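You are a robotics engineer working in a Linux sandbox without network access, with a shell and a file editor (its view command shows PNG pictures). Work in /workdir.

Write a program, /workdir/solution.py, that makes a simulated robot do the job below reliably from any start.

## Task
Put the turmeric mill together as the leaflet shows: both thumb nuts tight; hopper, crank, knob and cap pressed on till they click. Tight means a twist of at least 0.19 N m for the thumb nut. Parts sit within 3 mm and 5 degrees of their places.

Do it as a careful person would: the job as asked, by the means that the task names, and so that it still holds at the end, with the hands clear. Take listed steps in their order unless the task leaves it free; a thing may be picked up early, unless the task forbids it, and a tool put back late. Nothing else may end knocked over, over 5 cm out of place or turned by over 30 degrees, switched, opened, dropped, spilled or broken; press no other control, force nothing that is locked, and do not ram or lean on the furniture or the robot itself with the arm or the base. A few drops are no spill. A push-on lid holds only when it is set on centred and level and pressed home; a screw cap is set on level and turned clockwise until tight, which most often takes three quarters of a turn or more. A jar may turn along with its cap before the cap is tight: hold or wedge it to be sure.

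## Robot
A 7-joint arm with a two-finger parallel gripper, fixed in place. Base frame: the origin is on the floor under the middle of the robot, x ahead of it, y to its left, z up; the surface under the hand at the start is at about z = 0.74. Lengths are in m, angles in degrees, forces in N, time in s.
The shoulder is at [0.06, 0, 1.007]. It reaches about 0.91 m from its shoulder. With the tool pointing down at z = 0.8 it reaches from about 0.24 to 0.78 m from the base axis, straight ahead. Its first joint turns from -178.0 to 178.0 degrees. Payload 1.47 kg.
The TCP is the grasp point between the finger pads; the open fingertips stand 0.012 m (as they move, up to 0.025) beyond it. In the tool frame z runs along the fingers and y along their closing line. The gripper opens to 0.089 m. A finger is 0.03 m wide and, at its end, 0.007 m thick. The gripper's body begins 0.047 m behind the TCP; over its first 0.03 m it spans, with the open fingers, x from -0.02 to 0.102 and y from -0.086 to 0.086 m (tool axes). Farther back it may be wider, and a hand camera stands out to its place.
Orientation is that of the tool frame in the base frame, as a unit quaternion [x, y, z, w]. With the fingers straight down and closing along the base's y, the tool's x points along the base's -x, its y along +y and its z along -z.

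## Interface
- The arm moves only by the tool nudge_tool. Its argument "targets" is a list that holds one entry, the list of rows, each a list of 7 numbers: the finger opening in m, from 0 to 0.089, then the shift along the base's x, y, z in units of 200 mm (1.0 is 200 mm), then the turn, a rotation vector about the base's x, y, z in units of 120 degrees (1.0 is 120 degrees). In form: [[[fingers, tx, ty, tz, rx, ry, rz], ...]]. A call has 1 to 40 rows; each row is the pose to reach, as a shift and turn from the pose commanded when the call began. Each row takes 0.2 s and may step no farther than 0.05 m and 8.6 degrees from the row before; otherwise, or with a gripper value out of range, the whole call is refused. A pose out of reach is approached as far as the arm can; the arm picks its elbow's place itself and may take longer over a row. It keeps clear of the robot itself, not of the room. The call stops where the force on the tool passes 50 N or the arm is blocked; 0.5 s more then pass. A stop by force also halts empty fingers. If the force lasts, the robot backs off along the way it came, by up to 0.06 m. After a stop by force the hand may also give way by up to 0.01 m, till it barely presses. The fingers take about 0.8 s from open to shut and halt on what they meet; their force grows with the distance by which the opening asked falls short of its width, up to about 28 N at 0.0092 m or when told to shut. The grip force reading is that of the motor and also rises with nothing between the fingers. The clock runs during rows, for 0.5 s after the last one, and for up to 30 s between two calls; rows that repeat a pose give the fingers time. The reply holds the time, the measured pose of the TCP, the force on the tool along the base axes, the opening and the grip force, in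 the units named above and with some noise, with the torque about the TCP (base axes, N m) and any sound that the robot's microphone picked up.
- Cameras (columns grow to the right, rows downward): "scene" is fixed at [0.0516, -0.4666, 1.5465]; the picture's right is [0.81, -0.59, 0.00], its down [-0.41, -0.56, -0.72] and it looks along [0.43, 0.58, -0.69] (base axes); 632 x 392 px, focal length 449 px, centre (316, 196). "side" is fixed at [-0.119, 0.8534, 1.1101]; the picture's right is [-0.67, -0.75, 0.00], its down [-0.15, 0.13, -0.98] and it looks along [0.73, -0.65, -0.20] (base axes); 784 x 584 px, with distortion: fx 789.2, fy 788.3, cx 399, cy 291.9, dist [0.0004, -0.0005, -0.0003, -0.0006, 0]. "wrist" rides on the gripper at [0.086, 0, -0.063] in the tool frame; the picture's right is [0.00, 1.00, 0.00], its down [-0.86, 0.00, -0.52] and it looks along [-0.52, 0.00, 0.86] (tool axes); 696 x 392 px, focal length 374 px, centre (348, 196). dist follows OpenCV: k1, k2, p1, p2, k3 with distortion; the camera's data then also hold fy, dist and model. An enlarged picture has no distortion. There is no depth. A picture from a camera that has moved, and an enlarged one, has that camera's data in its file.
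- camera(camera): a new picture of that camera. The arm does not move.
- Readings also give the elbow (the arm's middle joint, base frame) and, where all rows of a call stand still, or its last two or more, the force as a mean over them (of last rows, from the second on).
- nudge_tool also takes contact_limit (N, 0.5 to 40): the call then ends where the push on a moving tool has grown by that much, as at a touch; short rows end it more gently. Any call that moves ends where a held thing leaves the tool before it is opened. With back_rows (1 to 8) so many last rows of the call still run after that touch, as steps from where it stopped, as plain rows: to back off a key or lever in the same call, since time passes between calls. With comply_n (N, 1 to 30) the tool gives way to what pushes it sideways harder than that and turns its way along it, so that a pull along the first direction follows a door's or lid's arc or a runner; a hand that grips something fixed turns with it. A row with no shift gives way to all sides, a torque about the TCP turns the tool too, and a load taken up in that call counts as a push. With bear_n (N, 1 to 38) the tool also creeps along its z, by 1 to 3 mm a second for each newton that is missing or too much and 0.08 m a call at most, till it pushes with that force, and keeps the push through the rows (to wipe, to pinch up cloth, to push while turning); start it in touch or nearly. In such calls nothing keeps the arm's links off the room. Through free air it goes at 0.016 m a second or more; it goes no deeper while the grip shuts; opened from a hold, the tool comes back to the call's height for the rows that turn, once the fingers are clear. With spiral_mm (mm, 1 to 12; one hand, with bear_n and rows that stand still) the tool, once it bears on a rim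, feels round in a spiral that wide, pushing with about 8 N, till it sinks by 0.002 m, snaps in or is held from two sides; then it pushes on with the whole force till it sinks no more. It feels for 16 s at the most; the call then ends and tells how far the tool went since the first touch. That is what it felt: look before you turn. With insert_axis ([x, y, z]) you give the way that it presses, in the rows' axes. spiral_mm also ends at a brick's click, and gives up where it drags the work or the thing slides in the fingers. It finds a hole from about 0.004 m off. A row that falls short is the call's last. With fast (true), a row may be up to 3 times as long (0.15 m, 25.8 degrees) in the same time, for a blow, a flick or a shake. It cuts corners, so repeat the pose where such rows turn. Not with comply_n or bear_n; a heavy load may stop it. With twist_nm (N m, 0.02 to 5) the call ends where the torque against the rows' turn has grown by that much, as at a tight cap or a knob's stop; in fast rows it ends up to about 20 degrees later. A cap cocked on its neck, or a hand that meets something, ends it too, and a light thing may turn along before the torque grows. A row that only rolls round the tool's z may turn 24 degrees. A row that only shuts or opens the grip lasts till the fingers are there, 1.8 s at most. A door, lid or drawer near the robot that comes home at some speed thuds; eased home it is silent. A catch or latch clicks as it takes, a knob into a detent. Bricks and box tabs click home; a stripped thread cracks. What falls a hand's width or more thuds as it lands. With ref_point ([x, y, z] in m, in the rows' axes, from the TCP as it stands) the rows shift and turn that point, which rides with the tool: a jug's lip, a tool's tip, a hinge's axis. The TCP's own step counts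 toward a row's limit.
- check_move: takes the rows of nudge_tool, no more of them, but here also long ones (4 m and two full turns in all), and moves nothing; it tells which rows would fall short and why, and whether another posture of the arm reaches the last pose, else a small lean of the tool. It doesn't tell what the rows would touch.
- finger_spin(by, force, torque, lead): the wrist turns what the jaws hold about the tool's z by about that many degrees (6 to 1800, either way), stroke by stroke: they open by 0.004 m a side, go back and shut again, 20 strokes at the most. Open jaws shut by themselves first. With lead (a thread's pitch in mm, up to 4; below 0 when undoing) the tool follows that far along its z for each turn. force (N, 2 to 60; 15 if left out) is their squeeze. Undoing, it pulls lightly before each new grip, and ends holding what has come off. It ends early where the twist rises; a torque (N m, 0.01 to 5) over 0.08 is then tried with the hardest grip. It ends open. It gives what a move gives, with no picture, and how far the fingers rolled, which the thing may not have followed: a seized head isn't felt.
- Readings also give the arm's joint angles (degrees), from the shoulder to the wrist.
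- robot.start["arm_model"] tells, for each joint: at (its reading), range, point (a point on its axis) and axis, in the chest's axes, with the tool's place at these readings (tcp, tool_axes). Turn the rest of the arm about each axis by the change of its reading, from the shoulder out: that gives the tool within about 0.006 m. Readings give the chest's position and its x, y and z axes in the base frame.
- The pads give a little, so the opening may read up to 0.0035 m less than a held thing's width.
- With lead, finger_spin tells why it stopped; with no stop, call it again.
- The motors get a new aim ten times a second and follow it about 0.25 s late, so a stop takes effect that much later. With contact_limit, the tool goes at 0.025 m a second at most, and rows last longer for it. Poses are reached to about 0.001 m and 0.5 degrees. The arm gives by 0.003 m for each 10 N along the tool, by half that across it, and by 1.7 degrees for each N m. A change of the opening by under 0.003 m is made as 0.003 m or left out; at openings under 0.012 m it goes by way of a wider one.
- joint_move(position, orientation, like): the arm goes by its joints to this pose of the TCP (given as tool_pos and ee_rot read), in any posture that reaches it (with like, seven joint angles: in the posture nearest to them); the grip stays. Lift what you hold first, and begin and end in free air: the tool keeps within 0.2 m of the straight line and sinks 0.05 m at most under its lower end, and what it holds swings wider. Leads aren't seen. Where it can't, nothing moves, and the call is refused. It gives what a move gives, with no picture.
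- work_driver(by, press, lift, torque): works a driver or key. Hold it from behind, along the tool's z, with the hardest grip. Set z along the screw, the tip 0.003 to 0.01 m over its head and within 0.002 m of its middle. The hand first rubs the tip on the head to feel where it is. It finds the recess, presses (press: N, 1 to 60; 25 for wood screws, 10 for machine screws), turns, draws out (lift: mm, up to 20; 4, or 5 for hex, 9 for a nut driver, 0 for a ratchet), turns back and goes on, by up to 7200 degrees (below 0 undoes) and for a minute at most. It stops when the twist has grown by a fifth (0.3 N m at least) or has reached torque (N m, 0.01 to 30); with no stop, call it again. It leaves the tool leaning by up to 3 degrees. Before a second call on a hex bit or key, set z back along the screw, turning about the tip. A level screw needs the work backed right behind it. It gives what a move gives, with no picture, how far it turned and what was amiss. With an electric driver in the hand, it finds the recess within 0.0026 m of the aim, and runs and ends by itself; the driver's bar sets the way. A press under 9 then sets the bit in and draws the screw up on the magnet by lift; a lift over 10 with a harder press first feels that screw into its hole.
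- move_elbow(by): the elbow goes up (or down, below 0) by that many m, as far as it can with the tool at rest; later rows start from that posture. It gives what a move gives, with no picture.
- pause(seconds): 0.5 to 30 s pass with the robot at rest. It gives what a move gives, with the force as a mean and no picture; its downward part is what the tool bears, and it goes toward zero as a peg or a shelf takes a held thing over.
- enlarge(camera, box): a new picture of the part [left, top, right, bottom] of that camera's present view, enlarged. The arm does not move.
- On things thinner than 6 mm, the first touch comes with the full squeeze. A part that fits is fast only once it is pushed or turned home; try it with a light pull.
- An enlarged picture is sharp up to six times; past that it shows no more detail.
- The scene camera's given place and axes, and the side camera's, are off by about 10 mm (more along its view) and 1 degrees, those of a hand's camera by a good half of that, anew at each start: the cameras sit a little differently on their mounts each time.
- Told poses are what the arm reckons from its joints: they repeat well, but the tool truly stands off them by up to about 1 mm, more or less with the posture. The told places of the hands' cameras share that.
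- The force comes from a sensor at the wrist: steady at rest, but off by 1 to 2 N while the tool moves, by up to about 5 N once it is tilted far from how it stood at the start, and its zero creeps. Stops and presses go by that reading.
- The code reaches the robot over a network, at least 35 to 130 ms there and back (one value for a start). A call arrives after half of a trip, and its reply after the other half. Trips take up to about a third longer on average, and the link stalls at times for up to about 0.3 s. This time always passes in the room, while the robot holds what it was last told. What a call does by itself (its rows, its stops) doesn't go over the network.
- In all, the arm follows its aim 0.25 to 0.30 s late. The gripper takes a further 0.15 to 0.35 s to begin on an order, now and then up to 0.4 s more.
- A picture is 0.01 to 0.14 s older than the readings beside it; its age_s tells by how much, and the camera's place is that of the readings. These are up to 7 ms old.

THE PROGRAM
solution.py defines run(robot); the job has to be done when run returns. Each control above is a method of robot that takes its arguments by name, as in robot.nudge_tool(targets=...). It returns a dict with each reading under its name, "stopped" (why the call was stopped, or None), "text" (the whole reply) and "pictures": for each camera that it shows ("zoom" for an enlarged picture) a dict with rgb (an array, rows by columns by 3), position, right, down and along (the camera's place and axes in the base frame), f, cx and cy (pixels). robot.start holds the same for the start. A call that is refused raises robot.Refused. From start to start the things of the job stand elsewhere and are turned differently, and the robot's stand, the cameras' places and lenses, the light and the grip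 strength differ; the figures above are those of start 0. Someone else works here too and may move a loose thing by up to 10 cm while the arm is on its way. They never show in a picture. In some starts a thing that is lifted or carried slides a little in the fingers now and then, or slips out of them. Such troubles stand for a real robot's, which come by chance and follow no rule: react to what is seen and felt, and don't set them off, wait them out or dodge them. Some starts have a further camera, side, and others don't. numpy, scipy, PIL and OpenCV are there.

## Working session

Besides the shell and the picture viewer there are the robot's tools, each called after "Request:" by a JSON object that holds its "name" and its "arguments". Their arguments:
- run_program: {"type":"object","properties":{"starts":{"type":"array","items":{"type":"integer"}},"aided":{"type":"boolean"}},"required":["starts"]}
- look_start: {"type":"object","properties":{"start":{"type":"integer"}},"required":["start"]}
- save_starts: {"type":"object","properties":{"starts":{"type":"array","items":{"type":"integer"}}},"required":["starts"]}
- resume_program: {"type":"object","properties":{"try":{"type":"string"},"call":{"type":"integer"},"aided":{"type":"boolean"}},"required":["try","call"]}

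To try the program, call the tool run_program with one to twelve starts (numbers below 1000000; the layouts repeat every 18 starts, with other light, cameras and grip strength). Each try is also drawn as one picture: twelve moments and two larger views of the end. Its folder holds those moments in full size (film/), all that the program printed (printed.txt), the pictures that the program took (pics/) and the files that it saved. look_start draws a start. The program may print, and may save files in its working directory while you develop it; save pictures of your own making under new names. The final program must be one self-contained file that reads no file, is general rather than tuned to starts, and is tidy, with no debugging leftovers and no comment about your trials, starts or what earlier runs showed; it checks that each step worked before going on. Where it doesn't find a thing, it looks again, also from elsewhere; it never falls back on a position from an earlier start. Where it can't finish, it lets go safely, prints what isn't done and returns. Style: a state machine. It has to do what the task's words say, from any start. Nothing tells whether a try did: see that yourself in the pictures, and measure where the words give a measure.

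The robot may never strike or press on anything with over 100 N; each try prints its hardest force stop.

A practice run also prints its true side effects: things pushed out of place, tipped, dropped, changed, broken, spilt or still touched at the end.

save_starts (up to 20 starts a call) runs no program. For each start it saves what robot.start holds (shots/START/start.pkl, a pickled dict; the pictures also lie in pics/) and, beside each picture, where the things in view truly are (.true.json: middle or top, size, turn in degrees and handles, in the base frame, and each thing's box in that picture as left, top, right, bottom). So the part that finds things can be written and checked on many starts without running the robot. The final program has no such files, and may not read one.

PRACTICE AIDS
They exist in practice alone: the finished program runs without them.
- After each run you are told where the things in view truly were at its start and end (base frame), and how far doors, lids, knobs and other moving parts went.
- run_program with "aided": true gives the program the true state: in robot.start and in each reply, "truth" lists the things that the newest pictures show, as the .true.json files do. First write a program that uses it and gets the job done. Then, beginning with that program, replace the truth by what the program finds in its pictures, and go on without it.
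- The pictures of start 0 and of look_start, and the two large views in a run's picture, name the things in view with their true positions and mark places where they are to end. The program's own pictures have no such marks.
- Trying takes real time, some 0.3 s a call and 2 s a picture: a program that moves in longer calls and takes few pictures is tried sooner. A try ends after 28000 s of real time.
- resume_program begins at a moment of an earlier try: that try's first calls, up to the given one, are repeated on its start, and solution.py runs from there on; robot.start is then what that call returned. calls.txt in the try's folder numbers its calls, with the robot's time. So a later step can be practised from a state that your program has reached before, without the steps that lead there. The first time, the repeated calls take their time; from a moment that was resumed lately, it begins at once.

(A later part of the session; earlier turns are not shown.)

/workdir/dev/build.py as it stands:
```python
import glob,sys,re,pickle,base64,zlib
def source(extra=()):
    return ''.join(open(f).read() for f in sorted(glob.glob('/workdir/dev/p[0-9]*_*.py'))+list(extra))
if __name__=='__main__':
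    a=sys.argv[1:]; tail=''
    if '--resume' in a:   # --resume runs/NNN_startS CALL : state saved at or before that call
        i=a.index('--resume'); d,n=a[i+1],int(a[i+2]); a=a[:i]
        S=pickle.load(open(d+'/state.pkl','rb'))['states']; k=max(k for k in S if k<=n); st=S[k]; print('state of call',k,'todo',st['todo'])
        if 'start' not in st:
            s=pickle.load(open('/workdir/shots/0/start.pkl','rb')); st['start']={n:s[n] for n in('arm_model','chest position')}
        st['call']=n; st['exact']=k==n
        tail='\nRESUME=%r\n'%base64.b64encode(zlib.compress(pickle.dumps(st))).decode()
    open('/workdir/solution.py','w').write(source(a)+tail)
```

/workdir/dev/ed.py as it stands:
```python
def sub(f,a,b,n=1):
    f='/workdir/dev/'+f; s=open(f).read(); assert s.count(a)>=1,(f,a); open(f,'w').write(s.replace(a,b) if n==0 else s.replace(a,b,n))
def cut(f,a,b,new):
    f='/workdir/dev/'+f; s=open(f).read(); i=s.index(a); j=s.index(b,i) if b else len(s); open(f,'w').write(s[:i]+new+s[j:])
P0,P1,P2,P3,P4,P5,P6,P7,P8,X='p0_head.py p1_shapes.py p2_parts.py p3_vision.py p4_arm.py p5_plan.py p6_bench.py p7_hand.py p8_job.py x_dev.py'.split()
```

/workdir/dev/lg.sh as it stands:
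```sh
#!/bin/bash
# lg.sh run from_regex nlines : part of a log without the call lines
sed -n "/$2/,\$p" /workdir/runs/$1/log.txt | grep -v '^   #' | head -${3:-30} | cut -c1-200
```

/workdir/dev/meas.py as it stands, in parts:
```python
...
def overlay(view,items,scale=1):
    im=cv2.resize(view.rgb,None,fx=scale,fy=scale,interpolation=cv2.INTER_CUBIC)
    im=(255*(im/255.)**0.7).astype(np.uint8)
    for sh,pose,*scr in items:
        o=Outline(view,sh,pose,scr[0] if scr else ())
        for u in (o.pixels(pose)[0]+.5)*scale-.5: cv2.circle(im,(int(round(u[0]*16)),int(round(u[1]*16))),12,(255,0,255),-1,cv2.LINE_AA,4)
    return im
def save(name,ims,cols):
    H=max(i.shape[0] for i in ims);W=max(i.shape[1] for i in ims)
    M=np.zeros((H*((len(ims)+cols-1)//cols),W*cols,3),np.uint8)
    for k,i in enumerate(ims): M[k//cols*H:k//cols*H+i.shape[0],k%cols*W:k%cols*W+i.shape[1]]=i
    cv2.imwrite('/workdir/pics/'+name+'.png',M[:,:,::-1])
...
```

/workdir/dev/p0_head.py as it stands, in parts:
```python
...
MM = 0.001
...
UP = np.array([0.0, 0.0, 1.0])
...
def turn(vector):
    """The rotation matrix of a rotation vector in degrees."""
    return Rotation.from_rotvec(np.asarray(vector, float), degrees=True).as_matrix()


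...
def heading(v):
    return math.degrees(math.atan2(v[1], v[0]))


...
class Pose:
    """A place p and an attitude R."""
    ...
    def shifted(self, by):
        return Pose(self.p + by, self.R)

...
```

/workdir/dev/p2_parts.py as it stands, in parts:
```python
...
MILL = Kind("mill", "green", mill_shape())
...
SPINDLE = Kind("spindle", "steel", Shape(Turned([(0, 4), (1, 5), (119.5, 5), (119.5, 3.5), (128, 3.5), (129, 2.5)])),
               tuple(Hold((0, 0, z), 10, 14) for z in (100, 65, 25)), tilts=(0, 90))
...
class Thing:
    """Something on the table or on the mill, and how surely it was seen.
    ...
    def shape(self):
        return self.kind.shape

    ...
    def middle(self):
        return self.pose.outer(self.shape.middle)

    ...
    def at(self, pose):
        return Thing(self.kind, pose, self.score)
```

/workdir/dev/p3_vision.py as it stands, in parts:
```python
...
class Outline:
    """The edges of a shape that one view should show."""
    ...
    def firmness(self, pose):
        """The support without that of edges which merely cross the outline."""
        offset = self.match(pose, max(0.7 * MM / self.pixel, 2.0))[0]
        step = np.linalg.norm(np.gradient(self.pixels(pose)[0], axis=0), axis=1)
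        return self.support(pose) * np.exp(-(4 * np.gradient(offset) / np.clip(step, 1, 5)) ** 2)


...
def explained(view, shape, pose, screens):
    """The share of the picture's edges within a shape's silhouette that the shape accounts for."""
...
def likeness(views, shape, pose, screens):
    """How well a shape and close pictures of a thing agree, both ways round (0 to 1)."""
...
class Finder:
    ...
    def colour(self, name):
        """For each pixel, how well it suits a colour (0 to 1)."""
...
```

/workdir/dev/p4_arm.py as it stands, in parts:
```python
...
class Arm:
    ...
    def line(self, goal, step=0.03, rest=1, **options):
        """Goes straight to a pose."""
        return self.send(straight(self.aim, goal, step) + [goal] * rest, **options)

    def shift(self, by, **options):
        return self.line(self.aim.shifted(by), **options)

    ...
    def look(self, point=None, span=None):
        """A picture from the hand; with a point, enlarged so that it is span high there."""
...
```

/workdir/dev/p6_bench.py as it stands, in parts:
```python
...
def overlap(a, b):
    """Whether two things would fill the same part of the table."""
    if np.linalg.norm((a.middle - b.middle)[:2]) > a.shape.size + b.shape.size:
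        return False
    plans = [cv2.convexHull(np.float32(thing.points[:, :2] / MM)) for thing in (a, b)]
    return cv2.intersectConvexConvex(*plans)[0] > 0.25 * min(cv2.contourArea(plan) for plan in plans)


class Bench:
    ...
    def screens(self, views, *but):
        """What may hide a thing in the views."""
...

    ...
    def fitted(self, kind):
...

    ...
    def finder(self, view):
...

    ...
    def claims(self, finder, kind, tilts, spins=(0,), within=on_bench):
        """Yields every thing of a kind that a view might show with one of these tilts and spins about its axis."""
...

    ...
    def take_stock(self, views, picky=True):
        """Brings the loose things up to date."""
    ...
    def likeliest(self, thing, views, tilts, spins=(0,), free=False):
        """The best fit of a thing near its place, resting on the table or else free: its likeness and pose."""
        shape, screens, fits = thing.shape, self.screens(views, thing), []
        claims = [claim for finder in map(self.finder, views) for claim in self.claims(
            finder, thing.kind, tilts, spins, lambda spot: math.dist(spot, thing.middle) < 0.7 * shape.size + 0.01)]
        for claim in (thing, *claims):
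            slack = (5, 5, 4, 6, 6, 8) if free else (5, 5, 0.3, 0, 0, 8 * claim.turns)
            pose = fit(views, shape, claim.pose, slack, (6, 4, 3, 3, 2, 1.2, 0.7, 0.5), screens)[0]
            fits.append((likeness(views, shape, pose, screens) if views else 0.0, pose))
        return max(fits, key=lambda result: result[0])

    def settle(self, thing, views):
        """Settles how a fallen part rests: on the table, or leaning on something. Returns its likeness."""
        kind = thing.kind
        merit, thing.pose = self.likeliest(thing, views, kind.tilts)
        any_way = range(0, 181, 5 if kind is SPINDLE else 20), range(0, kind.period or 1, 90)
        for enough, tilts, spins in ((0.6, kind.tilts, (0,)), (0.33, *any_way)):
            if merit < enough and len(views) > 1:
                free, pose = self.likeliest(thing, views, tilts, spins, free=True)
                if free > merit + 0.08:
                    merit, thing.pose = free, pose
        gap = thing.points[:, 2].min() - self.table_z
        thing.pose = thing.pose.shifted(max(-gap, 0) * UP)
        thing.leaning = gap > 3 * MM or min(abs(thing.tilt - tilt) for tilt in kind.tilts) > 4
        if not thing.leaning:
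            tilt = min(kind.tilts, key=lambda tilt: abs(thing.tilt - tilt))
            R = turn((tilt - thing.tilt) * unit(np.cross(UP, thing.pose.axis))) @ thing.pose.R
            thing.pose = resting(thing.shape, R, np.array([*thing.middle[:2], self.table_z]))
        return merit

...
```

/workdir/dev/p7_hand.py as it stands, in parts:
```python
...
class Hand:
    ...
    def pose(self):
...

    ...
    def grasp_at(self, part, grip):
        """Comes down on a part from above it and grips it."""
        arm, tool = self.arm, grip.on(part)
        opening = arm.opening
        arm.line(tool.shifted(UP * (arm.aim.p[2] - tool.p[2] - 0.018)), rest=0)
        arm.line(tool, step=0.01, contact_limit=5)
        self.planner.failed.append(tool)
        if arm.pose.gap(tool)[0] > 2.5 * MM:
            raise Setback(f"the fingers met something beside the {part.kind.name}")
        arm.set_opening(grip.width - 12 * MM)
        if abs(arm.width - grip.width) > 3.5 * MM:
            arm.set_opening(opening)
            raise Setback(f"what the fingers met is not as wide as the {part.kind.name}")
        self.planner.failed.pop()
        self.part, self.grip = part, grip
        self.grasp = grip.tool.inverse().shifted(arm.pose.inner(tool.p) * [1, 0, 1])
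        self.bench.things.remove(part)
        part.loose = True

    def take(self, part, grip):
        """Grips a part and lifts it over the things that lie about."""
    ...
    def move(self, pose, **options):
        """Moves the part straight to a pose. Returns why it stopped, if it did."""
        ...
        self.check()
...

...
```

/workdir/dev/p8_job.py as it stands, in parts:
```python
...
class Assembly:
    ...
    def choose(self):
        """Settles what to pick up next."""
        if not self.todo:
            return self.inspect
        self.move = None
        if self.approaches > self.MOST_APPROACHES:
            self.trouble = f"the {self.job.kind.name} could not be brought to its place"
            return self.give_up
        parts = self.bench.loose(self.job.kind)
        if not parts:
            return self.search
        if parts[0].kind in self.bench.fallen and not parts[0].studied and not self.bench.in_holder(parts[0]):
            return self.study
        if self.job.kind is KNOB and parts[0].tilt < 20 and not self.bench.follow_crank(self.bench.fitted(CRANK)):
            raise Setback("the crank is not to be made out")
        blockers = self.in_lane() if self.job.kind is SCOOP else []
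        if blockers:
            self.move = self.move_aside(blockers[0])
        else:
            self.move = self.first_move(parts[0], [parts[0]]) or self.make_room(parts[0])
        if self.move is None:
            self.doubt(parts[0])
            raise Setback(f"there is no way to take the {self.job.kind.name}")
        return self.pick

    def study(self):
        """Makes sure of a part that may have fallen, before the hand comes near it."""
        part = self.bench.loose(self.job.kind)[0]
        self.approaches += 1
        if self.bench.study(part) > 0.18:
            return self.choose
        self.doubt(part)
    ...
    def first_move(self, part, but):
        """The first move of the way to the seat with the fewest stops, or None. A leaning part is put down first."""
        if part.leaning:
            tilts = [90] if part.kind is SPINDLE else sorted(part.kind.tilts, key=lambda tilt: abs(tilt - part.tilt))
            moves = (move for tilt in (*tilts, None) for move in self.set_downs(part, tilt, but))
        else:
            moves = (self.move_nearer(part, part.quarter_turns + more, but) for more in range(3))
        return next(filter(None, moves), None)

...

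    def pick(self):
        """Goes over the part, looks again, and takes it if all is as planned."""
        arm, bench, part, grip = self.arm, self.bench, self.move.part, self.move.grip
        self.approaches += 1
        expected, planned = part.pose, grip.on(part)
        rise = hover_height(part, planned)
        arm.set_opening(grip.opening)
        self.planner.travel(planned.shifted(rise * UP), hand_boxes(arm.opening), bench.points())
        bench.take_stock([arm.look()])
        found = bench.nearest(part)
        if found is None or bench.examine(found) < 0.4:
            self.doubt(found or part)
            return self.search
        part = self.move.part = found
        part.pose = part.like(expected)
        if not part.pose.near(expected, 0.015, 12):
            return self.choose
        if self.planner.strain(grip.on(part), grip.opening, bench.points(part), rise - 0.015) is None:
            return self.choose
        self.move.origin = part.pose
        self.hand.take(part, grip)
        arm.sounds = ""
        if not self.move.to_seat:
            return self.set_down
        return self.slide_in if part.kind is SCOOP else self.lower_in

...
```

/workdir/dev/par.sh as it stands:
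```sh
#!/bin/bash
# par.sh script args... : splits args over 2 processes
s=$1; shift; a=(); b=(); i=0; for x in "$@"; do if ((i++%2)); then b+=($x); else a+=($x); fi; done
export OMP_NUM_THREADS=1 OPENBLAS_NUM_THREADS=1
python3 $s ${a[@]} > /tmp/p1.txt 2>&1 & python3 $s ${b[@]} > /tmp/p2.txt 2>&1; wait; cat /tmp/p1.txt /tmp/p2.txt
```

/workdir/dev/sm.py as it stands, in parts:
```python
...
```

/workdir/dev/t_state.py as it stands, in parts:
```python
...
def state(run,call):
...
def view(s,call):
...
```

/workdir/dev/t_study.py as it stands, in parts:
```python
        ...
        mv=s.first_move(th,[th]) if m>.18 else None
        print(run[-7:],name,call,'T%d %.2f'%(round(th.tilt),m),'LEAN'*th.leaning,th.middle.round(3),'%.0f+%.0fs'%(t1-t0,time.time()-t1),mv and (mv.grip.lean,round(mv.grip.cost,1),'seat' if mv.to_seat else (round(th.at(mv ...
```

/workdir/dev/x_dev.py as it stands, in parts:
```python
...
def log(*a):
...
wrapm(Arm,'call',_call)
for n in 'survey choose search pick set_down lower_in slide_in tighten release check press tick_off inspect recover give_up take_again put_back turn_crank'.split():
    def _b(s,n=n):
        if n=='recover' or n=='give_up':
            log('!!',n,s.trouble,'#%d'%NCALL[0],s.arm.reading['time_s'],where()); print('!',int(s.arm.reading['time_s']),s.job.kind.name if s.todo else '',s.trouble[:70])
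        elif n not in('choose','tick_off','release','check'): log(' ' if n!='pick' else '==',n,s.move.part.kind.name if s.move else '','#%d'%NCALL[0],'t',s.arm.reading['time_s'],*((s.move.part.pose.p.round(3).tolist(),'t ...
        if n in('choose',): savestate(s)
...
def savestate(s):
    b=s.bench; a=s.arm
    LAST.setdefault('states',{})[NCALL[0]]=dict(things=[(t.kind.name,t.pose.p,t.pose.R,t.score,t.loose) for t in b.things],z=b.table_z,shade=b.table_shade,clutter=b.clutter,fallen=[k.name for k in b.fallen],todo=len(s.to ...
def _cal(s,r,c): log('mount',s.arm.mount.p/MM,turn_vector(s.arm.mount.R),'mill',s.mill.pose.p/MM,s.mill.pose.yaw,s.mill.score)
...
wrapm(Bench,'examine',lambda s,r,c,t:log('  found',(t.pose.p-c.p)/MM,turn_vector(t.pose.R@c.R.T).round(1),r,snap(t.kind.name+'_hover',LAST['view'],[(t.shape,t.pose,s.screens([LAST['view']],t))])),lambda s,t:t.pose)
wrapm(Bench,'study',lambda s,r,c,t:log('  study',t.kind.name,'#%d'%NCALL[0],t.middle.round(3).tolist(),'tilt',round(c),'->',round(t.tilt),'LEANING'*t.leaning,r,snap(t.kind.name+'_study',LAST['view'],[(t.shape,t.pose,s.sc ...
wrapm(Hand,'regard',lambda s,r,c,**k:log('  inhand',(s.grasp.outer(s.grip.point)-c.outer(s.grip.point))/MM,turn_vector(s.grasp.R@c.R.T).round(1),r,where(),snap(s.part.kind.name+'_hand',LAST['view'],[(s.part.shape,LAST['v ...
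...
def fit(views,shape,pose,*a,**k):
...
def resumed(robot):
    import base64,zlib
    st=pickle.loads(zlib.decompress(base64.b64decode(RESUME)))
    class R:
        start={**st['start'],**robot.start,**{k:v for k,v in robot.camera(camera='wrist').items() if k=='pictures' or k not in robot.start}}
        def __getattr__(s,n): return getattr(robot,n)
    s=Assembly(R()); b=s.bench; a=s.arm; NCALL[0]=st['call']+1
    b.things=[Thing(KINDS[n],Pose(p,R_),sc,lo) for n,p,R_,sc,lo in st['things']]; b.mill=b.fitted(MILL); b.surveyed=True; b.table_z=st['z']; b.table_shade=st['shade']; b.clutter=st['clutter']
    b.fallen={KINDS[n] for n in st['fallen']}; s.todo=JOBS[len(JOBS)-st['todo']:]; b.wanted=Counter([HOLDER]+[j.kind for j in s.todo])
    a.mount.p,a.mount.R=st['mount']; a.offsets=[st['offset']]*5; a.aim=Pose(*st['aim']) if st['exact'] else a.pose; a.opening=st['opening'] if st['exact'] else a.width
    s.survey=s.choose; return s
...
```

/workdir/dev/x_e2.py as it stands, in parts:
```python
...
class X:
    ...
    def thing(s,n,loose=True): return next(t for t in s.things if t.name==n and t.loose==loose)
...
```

```bash
cd /workdir && sed -i "s/'LEAN'\*th.leaning/'LEAN'*int(th.leaning)/" dev/t_study.py && sed -i "s/'LEANING'\*t.leaning/'LEANING'*int(t.leaning)/" dev/x_dev.py && cat > /tmp/a.py <<'E'
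exec(open('/workdir/dev/t_state.py').read())
ims=[]
for call in (105,141):
    s=state('031_start3',call); b=s.bench; kind=SPINDLE
    calls=[v[0] for v in s.P['views'] if v[0]<=call][-2:]; views=[view(s,c) for c in calls]
    b.things=[t for t in b.things if t.kind is not kind]; scr=b.screens(views)
    R=turn([0,0,-43])@turn([0,70,0]); P=Pose(np.array([.54,.011,.767])-R@kind.shape.middle,R); th=Thing(kind,P)
    for re in ((6,4,3,3,2,1.2,.7,.5),(2,1.2,.7,.5),()):
        Q=fit(views,kind.shape,P,(5,5,4,6,6,8),re,scr)[0] if re else P
        print('true',round(likeness(views,kind.shape,Q,scr),2),th.at(Q).tilt,heading(Q.axis),th.at(Q).middle,[(round(Outline(v,kind.shape,Q,scr).firmness(Q).mean(),2),round(explained(v,kind.shape,Q,scr),2)) for v in views])
    for t in (65,70,75): print(t,[[(round(c.score,2),round(heading(c.pose.axis)),c.middle.round(3).tolist()) for c in b.claims(b.finder(v),kind,[t],within=lambda p:math.dist(p,th.middle)<.1)] for v in views])
    ims+=[overlay(v,[(th.shape,P,scr)])[50:330,150:550] for v in views]+[np.uint8(255*cv2.merge([b.finder(v).colour('steel')]*3))[50:330,150:550] for v in views[:1]]
save('t',ims,3)
E
python3 /tmp/a.py | sed 's/np.float64//g;s/np.float32//g'
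```

```text
true 0.1 69.95813202221058 -42.430176280647146 [0.54098377 0.01019137 0.76578033] [((0.18), 0.54), ((0.14), 0.51)]
true 0.11 68.979765641057 -43.18725839063873 [0.53987343 0.01056939 0.76690419] [((0.19), 0.53), ((0.15), 0.53)]
true 0.09 70.0 -43.0 [0.54  0.011 0.767] [((0.19), 0.53), ((0.13), 0.53)]
65 [[(0.31, 123, [0.541, 0.016, 0.772])], [(0.28, -30, [0.528, 0.017, 0.772])]]
70 [[(0.42, 128, [0.54, 0.013, 0.767])], [(0.26, -29, [0.523, 0.02, 0.767])]]
75 [[(0.4, 130, [0.535, 0.014, 0.762])], [(0.23, -30, [0.519, 0.025, 0.762])]]
true 0.1 69.1200838702077 -42.90767079092531 [0.54026223 0.01081923 0.76705217] [((0.21), 0.41), ((0.16), 0.48)]
true 0.1 69.20284019318738 -42.84427531768215 [0.54022191 0.01079163 0.76715188] [((0.21), 0.41), ((0.15), 0.48)]
true 0.09 70.0 -43.0 [0.54  0.011 0.767] [((0.18), 0.41), ((0.14), 0.48)]
65 [[(0.26, 122, [0.545, 0.011, 0.772])], [(0.21, -29, [0.528, 0.016, 0.772])]]
70 [[(0.31, 128, [0.544, 0.01, 0.767])], [(0.21, -31, [0.526, 0.02, 0.767])]]
75 [[(0.33, 129, [0.539, 0.011, 0.762])], [(0.22, -30, [0.521, 0.023, 0.762])]]
```

View /workdir/pics/t.png

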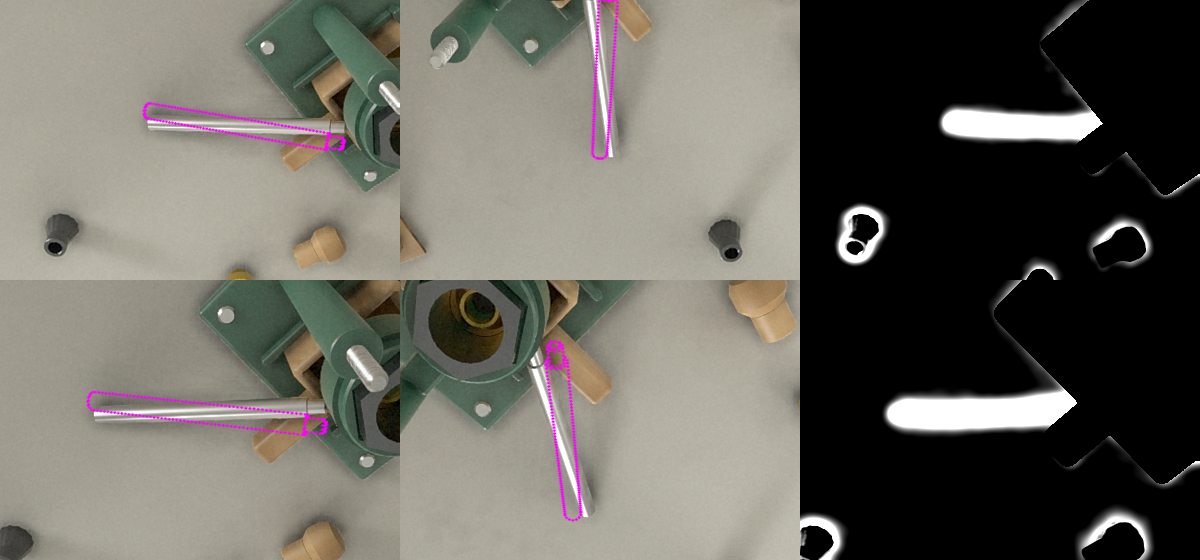

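```bash
cd /workdir && python3 - <<'E'
exec(open('/workdir/dev/ed.py').read())
sub(P6,"range(0, 181, 5 if kind is SPINDLE else 20)","range(0, 181, 10 if kind is SPINDLE else 20)")
sub(P6,'''        for claim in (thing, *claims):
            slack = (5, 5, 4''','''        if thing.kind is SPINDLE:
            claims += [claim.at(claim.pose @ Pose(2 * shape.middle, turn([180, 0, 0]))) for claim in claims]
        for claim in (thing, *claims):
            slack = (5, 5, 4''')
sub(P6,"thing.leaning = gap > 3 * MM or min(abs(thing.tilt - tilt) for tilt in kind.tilts) > 4","thing.leaning = bool(gap > 3 * MM or min(abs(thing.tilt - tilt) for tilt in kind.tilts) > 4)")
sub(P7,'''        arm.line(tool.shifted(UP * (arm.aim.p[2] - tool.p[2] - 0.018)), rest=0)
''','''        if not part.leaning:
            arm.shift(-0.018 * UP, rest=0)
''') if 0 else None
E
grep -n "0.018" dev/p7_hand.py; grep -n "def hover_height" -A3 dev/p5_plan.py
```

```text
28:        arm.line(tool.shifted(UP * (arm.aim.p[2] - tool.p[2] - 0.018)), rest=0)
283:def hover_height(part, tool):
284-    """How far above its grip the hand stops to look at a part."""
285-    return part.points[:, 2].max() + 0.03 - lowest(hand_boxes(0.04), tool).min()
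```

```bash
cd /workdir && python3 - <<'E'
exec(open('/workdir/dev/ed.py').read())
sub(P8,"        return self.pick\n\n    def study","        return self.approach\n\n    def study")
sub(P8,'''    def pick(self):
        """Goes over the part, looks again, and takes it if all is as planned."""''','''    def approach(self):
        """Goes over the part and looks whether all is as planned. One picture tells too little of a leaning part."""''')
sub(P8,"        bench.take_stock([arm.look()])\n","        if part.leaning:\n            return self.pick\n        bench.take_stock([arm.look()])\n")
sub(P8,'''        self.move.origin = part.pose
        self.hand.take(part, grip)
        arm.sounds = ""
''','''        return self.pick

    def pick(self):
        part = self.move.part
        self.move.origin = part.pose
        self.hand.take(part, self.move.grip)
        self.arm.sounds = ""
''')
sub(X,"search pick set_down","search approach set_down")
sub(X,"log(' ' if n!='pick' else '==',n,","log(' ' if n!='approach' else '==',n.replace('approach','pick'),")
sub(X,"if n=='pick' else ()","if n=='approach' else ()")
sub(X,"t.score,t.loose) for t in b.things]","t.score,t.loose) for t in b.things],flags=[(t.studied,t.leaning) for t in b.things]")
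sub(X,"b.mill=b.fitted(MILL); b.surveyed","[(setattr(t,'studied',f[0]),setattr(t,'leaning',f[1])) for t,f in zip(b.things,st.get('flags',()))]; b.mill=b.fitted(MILL); b.surveyed")
E
dev/par.sh dev/t_plan.py 0 4 6 11 2>&1 | cut -c1-220; python3 dev/build.py dev/x_dev.py --resume runs/031_start17 400
```

```text
0 crank>T0(L0 c0.9 z0) hoppe(L10 c1.4 z70) thumb>T0(L20 c4.2 z120)SWING knob>T90(L-15 c2.9 z0 4s) knob>T0(L-35 c6.1 z0) knob(L0 c0.4 z70)
6 bridg>T0(L0 c0.9 z0) auger(L0 c1.1 z70) hoppe>T0(L30 c3.4 z0) bush(L0 c0.4 z120 r4s) thumb>T0(L10 c1.4 z0) thumb>T0(L40 c4.5 z0) knob>T0(L-35 c5.9 z0)
4 scoop>T0(L0 c0.7 z30)NOLIFT bridg>T0(L40 c4.8 z0) knob>T90(L-10 c3.4 z0 5s) knob>T0(L-35 c4.1 z0) knob(L0 c0.4 z70)
11 crank>T0(L0 c1.3 z0) thumb>T0(L10 c1.4 z0) thumb(L0 c0.4 z70) knob>T90(L0 c0.7 z0 3s) knob>T0(L-35 c4.3 z0) knob(L0 c0.4 z70)
state of call 400 todo 10
```

```bash
cd /workdir && python3 dev/build.py dev/x_dev.py dev/x_drop.py
```

```text
(no output)
```

Request:
{"name": "run_program", "arguments": {"starts": [15,17,0,3,9,2]}}

```text
start 15: the program ran to its end; ended at 1849 s after 1010 calls; force stops 0; side effects: none; picture: runs/032_start15/film.png
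truly, at the start (base frame, m): catch scoop middle [0.679, 0.02, 0.757], turned 29.0 degrees; six-sided ring burr middle [0.649, 0.367, 0.757], turned -83.0 degrees; mill spindle middle [0.667, 0.481, 0.808], turned -115.0 degrees; brass spacer middle [0.542, 0.453, 0.746], turned 65.0 degrees; cone burr middle [0.72, 0.384, 0.753], turned 72.0 degrees; feed auger middle [0.49, 0.243, 0.75], turned -5.0 degrees; bearing bridge middle [0.498, 0.032, 0.745], turned -168.0 degrees; flanged bush middle [0.549, 0.109, 0.749], turned -80.0 degrees; fineness ring middle [0.574, -0.103, 0.745], turned -115.0 degrees; brass hopper middle [0.775, 0.231, 0.762], turned 89.0 degrees; thumb nut middle [0.566, 0.197, 0.747], turned 81.0 degrees; thumb nut middle [0.516, -0.244, 0.747], turned -87.0 degrees; mill crank middle [0.395, 0.159, 0.752], turned 140.0 degrees; crank knob middle [0.701, -0.15, 0.753], turned -82.0 degrees; red spindle cap middle [0.493, -0.131, 0.747], turned -170.0 degrees
truly, at the end (base frame, m): catch scoop middle [0.647, 0.175, 0.767], turned -90.0 degrees; six-sided ring burr middle [0.668, 0.175, 0.819], turned 89.0 degrees; mill spindle middle [0.668, 0.175, 0.861], turned -28.0 degrees; brass spacer middle [0.668, 0.175, 0.814], turned 125.0 degrees; cone burr middle [0.668, 0.175, 0.833], turned 121.0 degrees; feed auger middle [0.668, 0.175, 0.857], turned 24.0 degrees; bearing bridge middle [0.668, 0.175, 0.879], turned -90.0 degrees; flanged bush middle [0.668, 0.175, 0.884], turned -66.0 degrees; fineness ring middle [0.668, 0.175, 0.898], turned -10.0 degrees; brass hopper middle [0.668, 0.175, 0.842], turned 134.0 degrees; thumb nut middle [0.668, 0.225, 0.891], turned 101.0 degrees; thumb nut middle [0.668, 0.125, 0.891], turned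 62.0 degrees; mill crank middle [0.668, 0.143, 0.916], turned -91.0 degrees; crank knob middle [0.667, 0.108, 0.932], turned -56.0 degrees; red spindle cap middle [0.669, 0.174, 0.924], turned -11.0 degrees
! 83 ring burr the arm was stopped on its way (DROPPED the held thing left)
! 157 ring burr the arm was stopped on its way (DROPPED the held thing left)
! 319 spindle the arm was stopped on its way (DROPPED the held thing left)
! 431 cone burr what the fingers met is not as wide as the cone burr
! 544 hopper the arm was stopped on its way (DROPPED the held thing left)
! 628 hopper there is no way to take the hopper
! 806 hopper the hopper slipped out of the fingers
! 958 thumb nut the arm was stopped on its way (DROPPED the held thing left)
! 1517 cap the arm was stopped on its way (stopped in row 17: the held thing left
! 1554 cap the arm was stopped on its way (DROPPED the held thing left)
! 1667 knob the arm was stopped on its way (stopped in row 18: the held thing left
! 1775 knob the arm was stopped on its way (DROPPED the held thing left)
The mill is put together.

start 17: the program ran to its end; ended at 950 s after 514 calls; force stops 0; side effects: none; picture: runs/032_start17/film.png
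truly, at the start (base frame, m): catch scoop middle [0.705, 0.108, 0.757], turned -77.0 degrees; six-sided ring burr middle [0.578, 0.162, 0.757], turned 31.0 degrees; mill spindle middle [0.548, 0.327, 0.808], turned -111.0 degrees; brass spacer middle [0.388, 0.167, 0.746], turned 10.0 degrees; cone burr middle [0.648, 0.206, 0.753], turned 137.0 degrees; feed auger middle [0.497, 0.059, 0.75], turned 131.0 degrees; bearing bridge middle [0.58, -0.251, 0.745], turned -10.0 degrees; flanged bush middle [0.646, -0.374, 0.749], turned 10.0 degrees; fineness ring middle [0.68, -0.158, 0.745], turned -106.0 degrees; brass hopper middle [0.799, -0.087, 0.762], turned -180.0 degrees; thumb nut middle [0.503, 0.142, 0.747], turned 86.0 degrees; thumb nut middle [0.552, -0.063, 0.747], turned 22.0 degrees; mill crank middle [0.771, 0.011, 0.752], turned 41.0 degrees; crank knob middle [0.457, -0.217, 0.753], turned 134.0 degrees; red spindle cap middle [0.605, -0.083, 0.747], turned 83.0 degrees; spindle holder middle [0.548, 0.327, 0.755], turned -111.0 degrees
truly, at the end (base frame, m): catch scoop middle [0.597, 0.024, 0.767], turned -90.0 degrees; six-sided ring burr middle [0.618, 0.025, 0.819], turned 90.0 degrees; mill spindle middle [0.618, 0.025, 0.86], turned -50.0 degrees; brass spacer middle [0.618, 0.025, 0.814], turned 51.0 degrees; cone burr middle [0.618, 0.024, 0.833], turned -160.0 degrees; feed auger middle [0.618, 0.024, 0.857], turned 25.0 degrees; bearing bridge middle [0.618, 0.024, 0.879], turned 90.0 degrees; flanged bush middle [0.618, 0.025, 0.884], turned 129.0 degrees; fineness ring middle [0.68, -0.158, 0.745], turned -106.0 degrees; brass hopper middle [0.618, 0.025, 0.842], turned -90.0 degrees; thumb nut middle [0.617, -0.007, 0.896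], turned 97.0 degrees; thumb nut middle [0.618, 0.075, 0.891], turned 90.0 degrees; mill crank middle [0.771, 0.011, 0.752], turned 41.0 degrees; crank knob middle [0.457, -0.217, 0.753], turned 134.0 degrees; red spindle cap middle [0.605, -0.083, 0.747], turned 83.0 degrees; spindle holder middle [0.548, 0.327, 0.755], turned -111.0 degrees
! 110 scoop the arm was stopped on its way (stopped in row 9: the held thing left 
! 161 scoop the arm was stopped on its way (DROPPED the held thing left)
! 346 auger the arm was stopped on its way (DROPPED the held thing left)
! 390 auger the arm was stopped on its way (DROPPED the held thing left)
! 554 bridge the arm was stopped on its way (DROPPED the held thing left)
! 893 thumb nut the thumb nut slipped out of the fingers
! 908 thumb nut what the fingers met is not as wide as the thumb nut
! 921 thumb nut what the fingers met is not as wide as the thumb nut
! 935 thumb nut what the fingers met is not as wide as the thumb nut
! 948 thumb nut what the fingers met is not as wide as the thumb nut
Stopped: what the fingers met is not as wide as the thumb nut. Not done: thumb nut, fineness ring, crank, cap, knob.

start 0: the program ran to its end; ended at 626 s after 418 calls; force stops 0; side effects: none; picture: runs/032_start0/film.png
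truly, at the start (base frame, m): catch scoop middle [0.491, 0.313, 0.757], turned 116.0 degrees; six-sided ring burr middle [0.75, 0.221, 0.757], turned 54.0 degrees; mill spindle middle [0.64, 0.37, 0.808], turned -66.0 degrees; brass spacer middle [0.593, 0.512, 0.746], turned -42.0 degrees; cone burr middle [0.622, 0.242, 0.753], turned 93.0 degrees; feed auger middle [0.483, 0.004, 0.75], turned 173.0 degrees; bearing bridge middle [0.388, -0.062, 0.745], turned 84.0 degrees; flanged bush middle [0.431, -0.23, 0.749], turned 44.0 degrees; fineness ring middle [0.58, -0.215, 0.745], turned 170.0 degrees; brass hopper middle [0.799, 0.068, 0.762], turned 54.0 degrees; thumb nut middle [0.707, 0.135, 0.747], turned -96.0 degrees; thumb nut middle [0.569, -0.069, 0.747], turned 69.0 degrees; mill crank middle [0.496, 0.154, 0.752], turned -82.0 degrees; crank knob middle [0.553, 0.019, 0.753], turned -95.0 degrees; red spindle cap middle [0.714, -0.131, 0.747], turned 6.0 degrees
truly, at the end (base frame, m): 
! 87 ring burr the arm was stopped on its way (DROPPED the held thing left)
! 165 ring burr the arm was stopped on its way (DROPPED the held thing left)
! 284 scoop the fingers met something beside the scoop
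! 325 scoop the arm was stopped on its way (stopped in row 24: the held thing left
! 462 cone burr the cone burr slipped out of the fingers
! 624 cone burr the cone burr could not be brought to its place
Stopped: the cone burr could not be brought to its place. Not done: cone burr, auger, hopper, bridge, bush, thumb nut, thumb nut, fineness ring, crank, cap, knob.

start 3: the program ran to its end; ended at 1416 s after 717 calls; force stops 0; side effects: none; picture: runs/032_start3/film.png
truly, at the start (base frame, m): catch scoop middle [0.534, 0.09, 0.757], turned 178.0 degrees; six-sided ring burr middle [0.67, 0.091, 0.757], turned 92.0 degrees; mill spindle middle [0.561, 0.231, 0.808], turned -107.0 degrees; brass spacer middle [0.65, 0.327, 0.746], turned 138.0 degrees; cone burr middle [0.381, 0.024, 0.753], turned 98.0 degrees; feed auger middle [0.466, 0.325, 0.75], turned 126.0 degrees; bearing bridge middle [0.653, -0.267, 0.745], turned -127.0 degrees; flanged bush middle [0.452, -0.099, 0.749], turned 87.0 degrees; fineness ring middle [0.748, -0.295, 0.745], turned 40.0 degrees; brass hopper middle [0.747, -0.041, 0.762], turned 20.0 degrees; thumb nut middle [0.551, -0.357, 0.747], turned 150.0 degrees; thumb nut middle [0.566, -0.2, 0.747], turned -137.0 degrees; mill crank middle [0.837, -0.308, 0.752], turned 63.0 degrees; crank knob middle [0.52, -0.11, 0.753], turned 169.0 degrees; red spindle cap middle [0.804, -0.239, 0.747], turned -174.0 degrees
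truly, at the end (base frame, m): catch scoop middle [0.598, -0.025, 0.767], turned -90.0 degrees; six-sided ring burr middle [0.618, -0.025, 0.819], turned -30.0 degrees; mill spindle middle [0.618, -0.025, 0.861], turned -110.0 degrees; brass spacer middle [0.618, -0.025, 0.814], turned 40.0 degrees; cone burr middle [0.618, -0.025, 0.833], turned -31.0 degrees; feed auger middle [0.618, -0.025, 0.857], turned -52.0 degrees; bearing bridge middle [0.618, -0.025, 0.879], turned 90.0 degrees; flanged bush middle [0.619, -0.025, 0.884], turned -1.0 degrees; fineness ring middle [0.619, -0.025, 0.898], turned -36.0 degrees; brass hopper middle [0.618, -0.025, 0.842], turned -70.0 degrees; thumb nut middle [0.618, -0.075, 0.891], turned 71.0 degrees; thumb nut middle [0.618, 0.025, 0.891], turned -47.0 degrees; mill crank middle [0.618, -0.057, 0.916], turned -91.0 degrees; crank knob middle [0.618, -0.092, 0.932], turned -8.0 degrees; red spindle cap middle [0.619, -0.026, 0.924], turned 109.0 degrees
! 158 spindle the arm was stopped on its way (DROPPED the held thing left)
! 197 spindle the arm was stopped on its way (DROPPED the held thing left)
! 353 cone burr the arm was stopped on its way (DROPPED the held thing left)
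! 458 auger the arm was stopped on its way (DROPPED the held thing left)
! 583 bridge the arm was stopped on its way (DROPPED the held thing left)
! 1222 knob the arm was stopped on its way (DROPPED the held thing left)
The mill is put together.

start 9: the program ran to its end; ended at 1192 s after 632 calls; force stops 0; side effects: none; picture: runs/032_start9/film.png
truly, at the start (base frame, m): catch scoop middle [0.531, 0.39, 0.757], turned 42.0 degrees; six-sided ring burr middle [0.579, 0.568, 0.757], turned 111.0 degrees; mill spindle middle [0.691, 0.378, 0.808], turned -63.0 degrees; brass spacer middle [0.494, 0.296, 0.746], turned 11.0 degrees; cone burr middle [0.486, 0.209, 0.753], turned 86.0 degrees; feed auger middle [0.67, 0.172, 0.75], turned 172.0 degrees; bearing bridge middle [0.759, -0.136, 0.745], turned -100.0 degrees; flanged bush middle [0.554, -0.127, 0.749], turned 70.0 degrees; fineness ring middle [0.391, 0.073, 0.745], turned 73.0 degrees; brass hopper middle [0.724, -0.323, 0.762], turned -177.0 degrees; thumb nut middle [0.707, 0.093, 0.747], turned -123.0 degrees; thumb nut middle [0.657, -0.147, 0.747], turned 94.0 degrees; mill crank middle [0.484, 0.109, 0.752], turned 137.0 degrees; crank knob middle [0.599, -0.348, 0.753], turned -11.0 degrees; red spindle cap middle [0.575, -0.277, 0.747], turned 39.0 degrees; lemon scent wick middle [0.538, -0.45, 0.758], turned -90.0 degrees
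truly, at the end (base frame, m): catch scoop middle [0.598, 0.075, 0.767], turned -90.0 degrees; six-sided ring burr middle [0.618, 0.075, 0.819], turned -30.0 degrees; mill spindle middle [0.618, 0.075, 0.861], turned -4.0 degrees; brass spacer middle [0.618, 0.075, 0.814], turned 53.0 degrees; cone burr middle [0.618, 0.075, 0.833], turned 112.0 degrees; feed auger middle [0.618, 0.075, 0.857], turned -145.0 degrees; bearing bridge middle [0.618, 0.075, 0.879], turned 90.0 degrees; flanged bush middle [0.618, 0.075, 0.884], turned -112.0 degrees; fineness ring middle [0.391, 0.073, 0.745], turned 73.0 degrees; brass hopper middle [0.618, 0.075, 0.842], turned -57.0 degrees; thumb nut middle [0.768, 0.158, 0.75], turned -156.0 degrees; thumb nut middle [0.618, 0.125, 0.891], turned -178.0 degrees; mill crank middle [0.466, -0.042, 0.752], turned 120.0 degrees; crank knob middle [0.599, -0.348, 0.753], turned -11.0 degrees; red spindle cap middle [0.575, -0.277, 0.747], turned 39.0 degrees; mill leaflet middle [0.89, 0.301, 0.873], turned -94.0 degrees
! 85 ring burr the arm was stopped on its way (DROPPED the held thing left)
! 131 ring burr the arm was stopped on its way (DROPPED the held thing left)
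! 149 ring burr the ring burr is not on the mill
! 259 scoop the crank slipped out of the fingers
! 418 cone burr the arm was stopped on its way (DROPPED the held thing left)
! 459 cone burr the arm was stopped on its way (DROPPED the held thing left)
! 528 cone burr the cone burr slipped out of the fingers
! 757 bush the arm was stopped on its way (DROPPED the held thing left)
! 1016 thumb nut the arm was stopped on its way (DROPPED the held thing left)
! 1035 thumb nut there is no way to take the thumb nut
! 1056 thumb nut there is no way to take the thumb nut
! 1078 thumb nut there is no way to take the thumb nut
! 1099 thumb nut there is no way to take the thumb nut
! 1120 thumb nut there is no way to take the thumb nut
! 1141 thumb nut there is no way to take the thumb nut
! 1163 thumb nut there is no way to take the thumb nut
! 1183 thumb nut there is no way to take the thumb nut
Stopped: there is no way to take the thumb nut. Not done: thumb nut, fineness ring, crank, cap, knob.

start 2: the program ran to its end; ended at 1770 s after 944 calls; force stops 0; side effects: none; picture: runs/032_start2/film.png
truly, at the start (base frame, m): catch scoop middle [0.71, 0.231, 0.757], turned 73.0 degrees; six-sided ring burr middle [0.592, 0.187, 0.757], turned 41.0 degrees; mill spindle middle [0.648, 0.345, 0.808], turned -90.0 degrees; brass spacer middle [0.749, 0.37, 0.746], turned 42.0 degrees; cone burr middle [0.553, 0.371, 0.753], turned 151.0 degrees; feed auger middle [0.532, 0.101, 0.75], turned 14.0 degrees; bearing bridge middle [0.554, -0.328, 0.745], turned -31.0 degrees; flanged bush middle [0.485, 0.107, 0.749], turned -61.0 degrees; fineness ring middle [0.67, -0.352, 0.745], turned 146.0 degrees; brass hopper middle [0.549, -0.164, 0.762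], turned -10.0 degrees; thumb nut middle [0.453, -0.241, 0.747], turned -95.0 degrees; thumb nut middle [0.416, 0.033, 0.747], turned 33.0 degrees; mill crank middle [0.672, -0.06, 0.752], turned -61.0 degrees; crank knob middle [0.737, -0.212, 0.753], turned 32.0 degrees; red spindle cap middle [0.531, 0.036, 0.747], turned 0.0 degrees
truly, at the end (base frame, m): catch scoop middle [0.597, 0.075, 0.767], turned -90.0 degrees; six-sided ring burr middle [0.618, 0.075, 0.819], turned -31.0 degrees; mill spindle middle [0.618, 0.075, 0.861], turned 129.0 degrees; brass spacer middle [0.618, 0.075, 0.814], turned -169.0 degrees; cone burr middle [0.618, 0.075, 0.833], turned -162.0 degrees; feed auger middle [0.618, 0.075, 0.857], turned 114.0 degrees; bearing bridge middle [0.618, 0.075, 0.879], turned 90.0 degrees; flanged bush middle [0.618, 0.075, 0.884], turned -114.0 degrees; fineness ring middle [0.618, 0.074, 0.898], turned -97.0 degrees; brass hopper middle [0.618, 0.075, 0.842], turned 78.0 degrees; thumb nut middle [0.618, 0.125, 0.891], turned 2.0 degrees; thumb nut middle [0.618, 0.025, 0.891], turned -54.0 degrees; mill crank middle [0.618, 0.042, 0.916], turned -90.0 degrees; crank knob middle [0.618, 0.008, 0.931], turned -136.0 degrees; red spindle cap middle [0.618, 0.074, 0.924], turned 104.0 degrees
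! 84 ring burr the arm was stopped on its way (DROPPED the held thing left)
! 130 ring burr the arm was stopped on its way (DROPPED the held thing left)
! 283 scoop the arm was stopped on its way (DROPPED the held thing left)
! 367 spindle the arm was stopped on its way (DROPPED the held thing left)
! 441 spindle the arm was stopped on its way (DROPPED the held thing left)
! 518 spacer the arm was stopped on its way (DROPPED the held thing left)
! 621 auger the arm was stopped on its way (DROPPED the held thing left)
! 695 auger the arm was stopped on its way (DROPPED the held thing left)
! 762 hopper the arm was stopped on its way (stopped in row 5: the held thing left 
! 912 bush the bush slipped out of the fingers
! 1049 thumb nut the arm was stopped on its way (DROPPED the held thing left)
! 1503 fineness ring the fineness ring slipped out of the fingers
The mill is put together.
```

```bash
cd /workdir; python3 dev/sm.py 032 | cut -c1-150; sed -n '/pick thumb nut.* t 8[5-9]/,$p' runs/032_start17/log.txt | head -26 | cut -c1-170; echo; dev/lg.sh 032_start0 'recover the cone burr slipped' 26; echo; dev/lg.sh 032_start9 'recover.*DROPPED.* 101[0-9]\.' 6
```

```text
start0 snaps  twist [] maxF 4 picks 34 resight {} cpu 122.77 todo 11
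start2 snaps hop,cra,cap,kno twist ['146.1', '144.8'] maxF 26 picks 38 resight {} ring b:thud spindl:thud knob:turn_crank cpu 179.89 todo 0
start3 snaps hop,cra,cap,kno twist ['143.9', '145.7'] maxF 21 picks 27 resight {} spindl:thud cone b:thud knob:turn_crank cpu 124.31 todo 0
start9 snaps hop twist ['145.2'] maxF 26 picks 22 resight {} ring b:thud cone b:thud bush:thud thumb :HIGH thumb :thud cpu 168.06 todo 5
start15 snaps hop,cra,cap,kno twist ['145.6', '144.6'] maxF 31 picks 36 resight {} ring b:thud hopper:thud cpu 222.25 todo 0
start17 snaps hop twist ['145.4'] maxF 24 picks 18 resight {'thumb nut': 5} auger:thud thumb :take_again thumb :take_again thumb :take_again thumb :ta

!! recover the cone burr slipped out of the fingers #275 462.6 [-117.5    4.5   56.5]
  search cone burr #277 t 465.3
  stock + cone burr(0.60,0.22,T100)0.64 -  s038
  study cone burr #290 [0.596, 0.219, 0.751] tilt 100 -> 100  0.41 s039
== pick cone burr #290 t 486.5 [0.609, 0.223, 0.753] tilt 100 lean -25 cost 7.62 [0.56 0.29 0.75]
  found [-0.01  0.08 -0.16] [ 0.  -0.  -0.2] 0.82 s040
  set_down cone burr #300 t 505.9
  route 1 9 z 89 cpu 0.04
  inhand [ 0.41  0.24 -0.19] [ 0. -0. -0.] 0.52 [-162.7  -62.9   27.8] s041
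  study cone burr #312 [0.546, 0.279, 0.751] tilt 100 -> 100  0.42 s042
== pick cone burr #312 t 521.7 [0.557, 0.286, 0.753] tilt 100 lean -30 cost 6.05 [0.54 0.28 0.74]
  found [ 0.48  0.24 -0.35] [-0.   0.  -0.5] 0.81 s043
== pick cone burr #317 t 530.2 [0.556, 0.286, 0.753] tilt 100 lean -30 cost 6.07 [0.54 0.28 0.74]
  found [ 0.44  0.2  -0.25] [ 0.  -0.  -0.3] 0.84 s044
== pick cone burr #322 t 535.0 [0.557, 0.286, 0.753] tilt 100 lean -30 cost 6.06 [0.54 0.28 0.74]
  found [ 0.3   0.07 -0.17] [ 0.   0.  -0.3] 0.85 s045
== pick cone burr #327 t 539.7 [0.557, 0.286, 0.752] tilt 100 lean -30 cost 6.06 [0.54 0.28 0.74]
  found [ 0.38  0.12 -0.16] [-0.   0.  -0.3] 0.85 s046
== pick cone burr #332 t 544.4 [0.557, 0.286, 0.752] tilt 100 lean -30 cost 6.06 [0.54 0.28 0.74]
  found [ 0.38  0.12 -0.13] [-0.  -0.  -0.3] 0.86 s047
== pick cone burr #337 t 549.1 [0.557, 0.286, 0.752] tilt 100 lean -30 cost 6.06 [0.54 0.28 0.74]
  found [ 0.27  0.01 -0.09] [ 0.  -0.  -0.4] 0.86 s048
== pick cone burr #342 t 553.8 [0.557, 0.286, 0.752] tilt 100 lean -30 cost 6.07 [0.54 0.28 0.74]
  found [ 0.26  0.01 -0.07] [-0.   0.  -0.4] 0.86 s049
== pick cone burr #347 t 558.4 [0.557, 0.286, 0.752] tilt 100 lean -30 cost 6.07 [0.54 0.28 0.74]
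  found [ 0.19 -0.05 -0.05] [-0.  -0.  -0.4] 0.87 s050

!! recover the arm was stopped on its way (DROPPED the held thing left) #534 1016.5 [-164.8  -20.5   45.3]
  search thumb nut #536 t 1019.2
  stock + thumb nut(0.77,0.16)0.50 -  s081
  study thumb nut #547 [0.769, 0.159, 0.75] tilt 0 -> 45  0.51 s082
!! recover there is no way to take the thumb nut #547 1035.5 [-103.5  129.5  110.3]
  search  #548 t 1043.7
```

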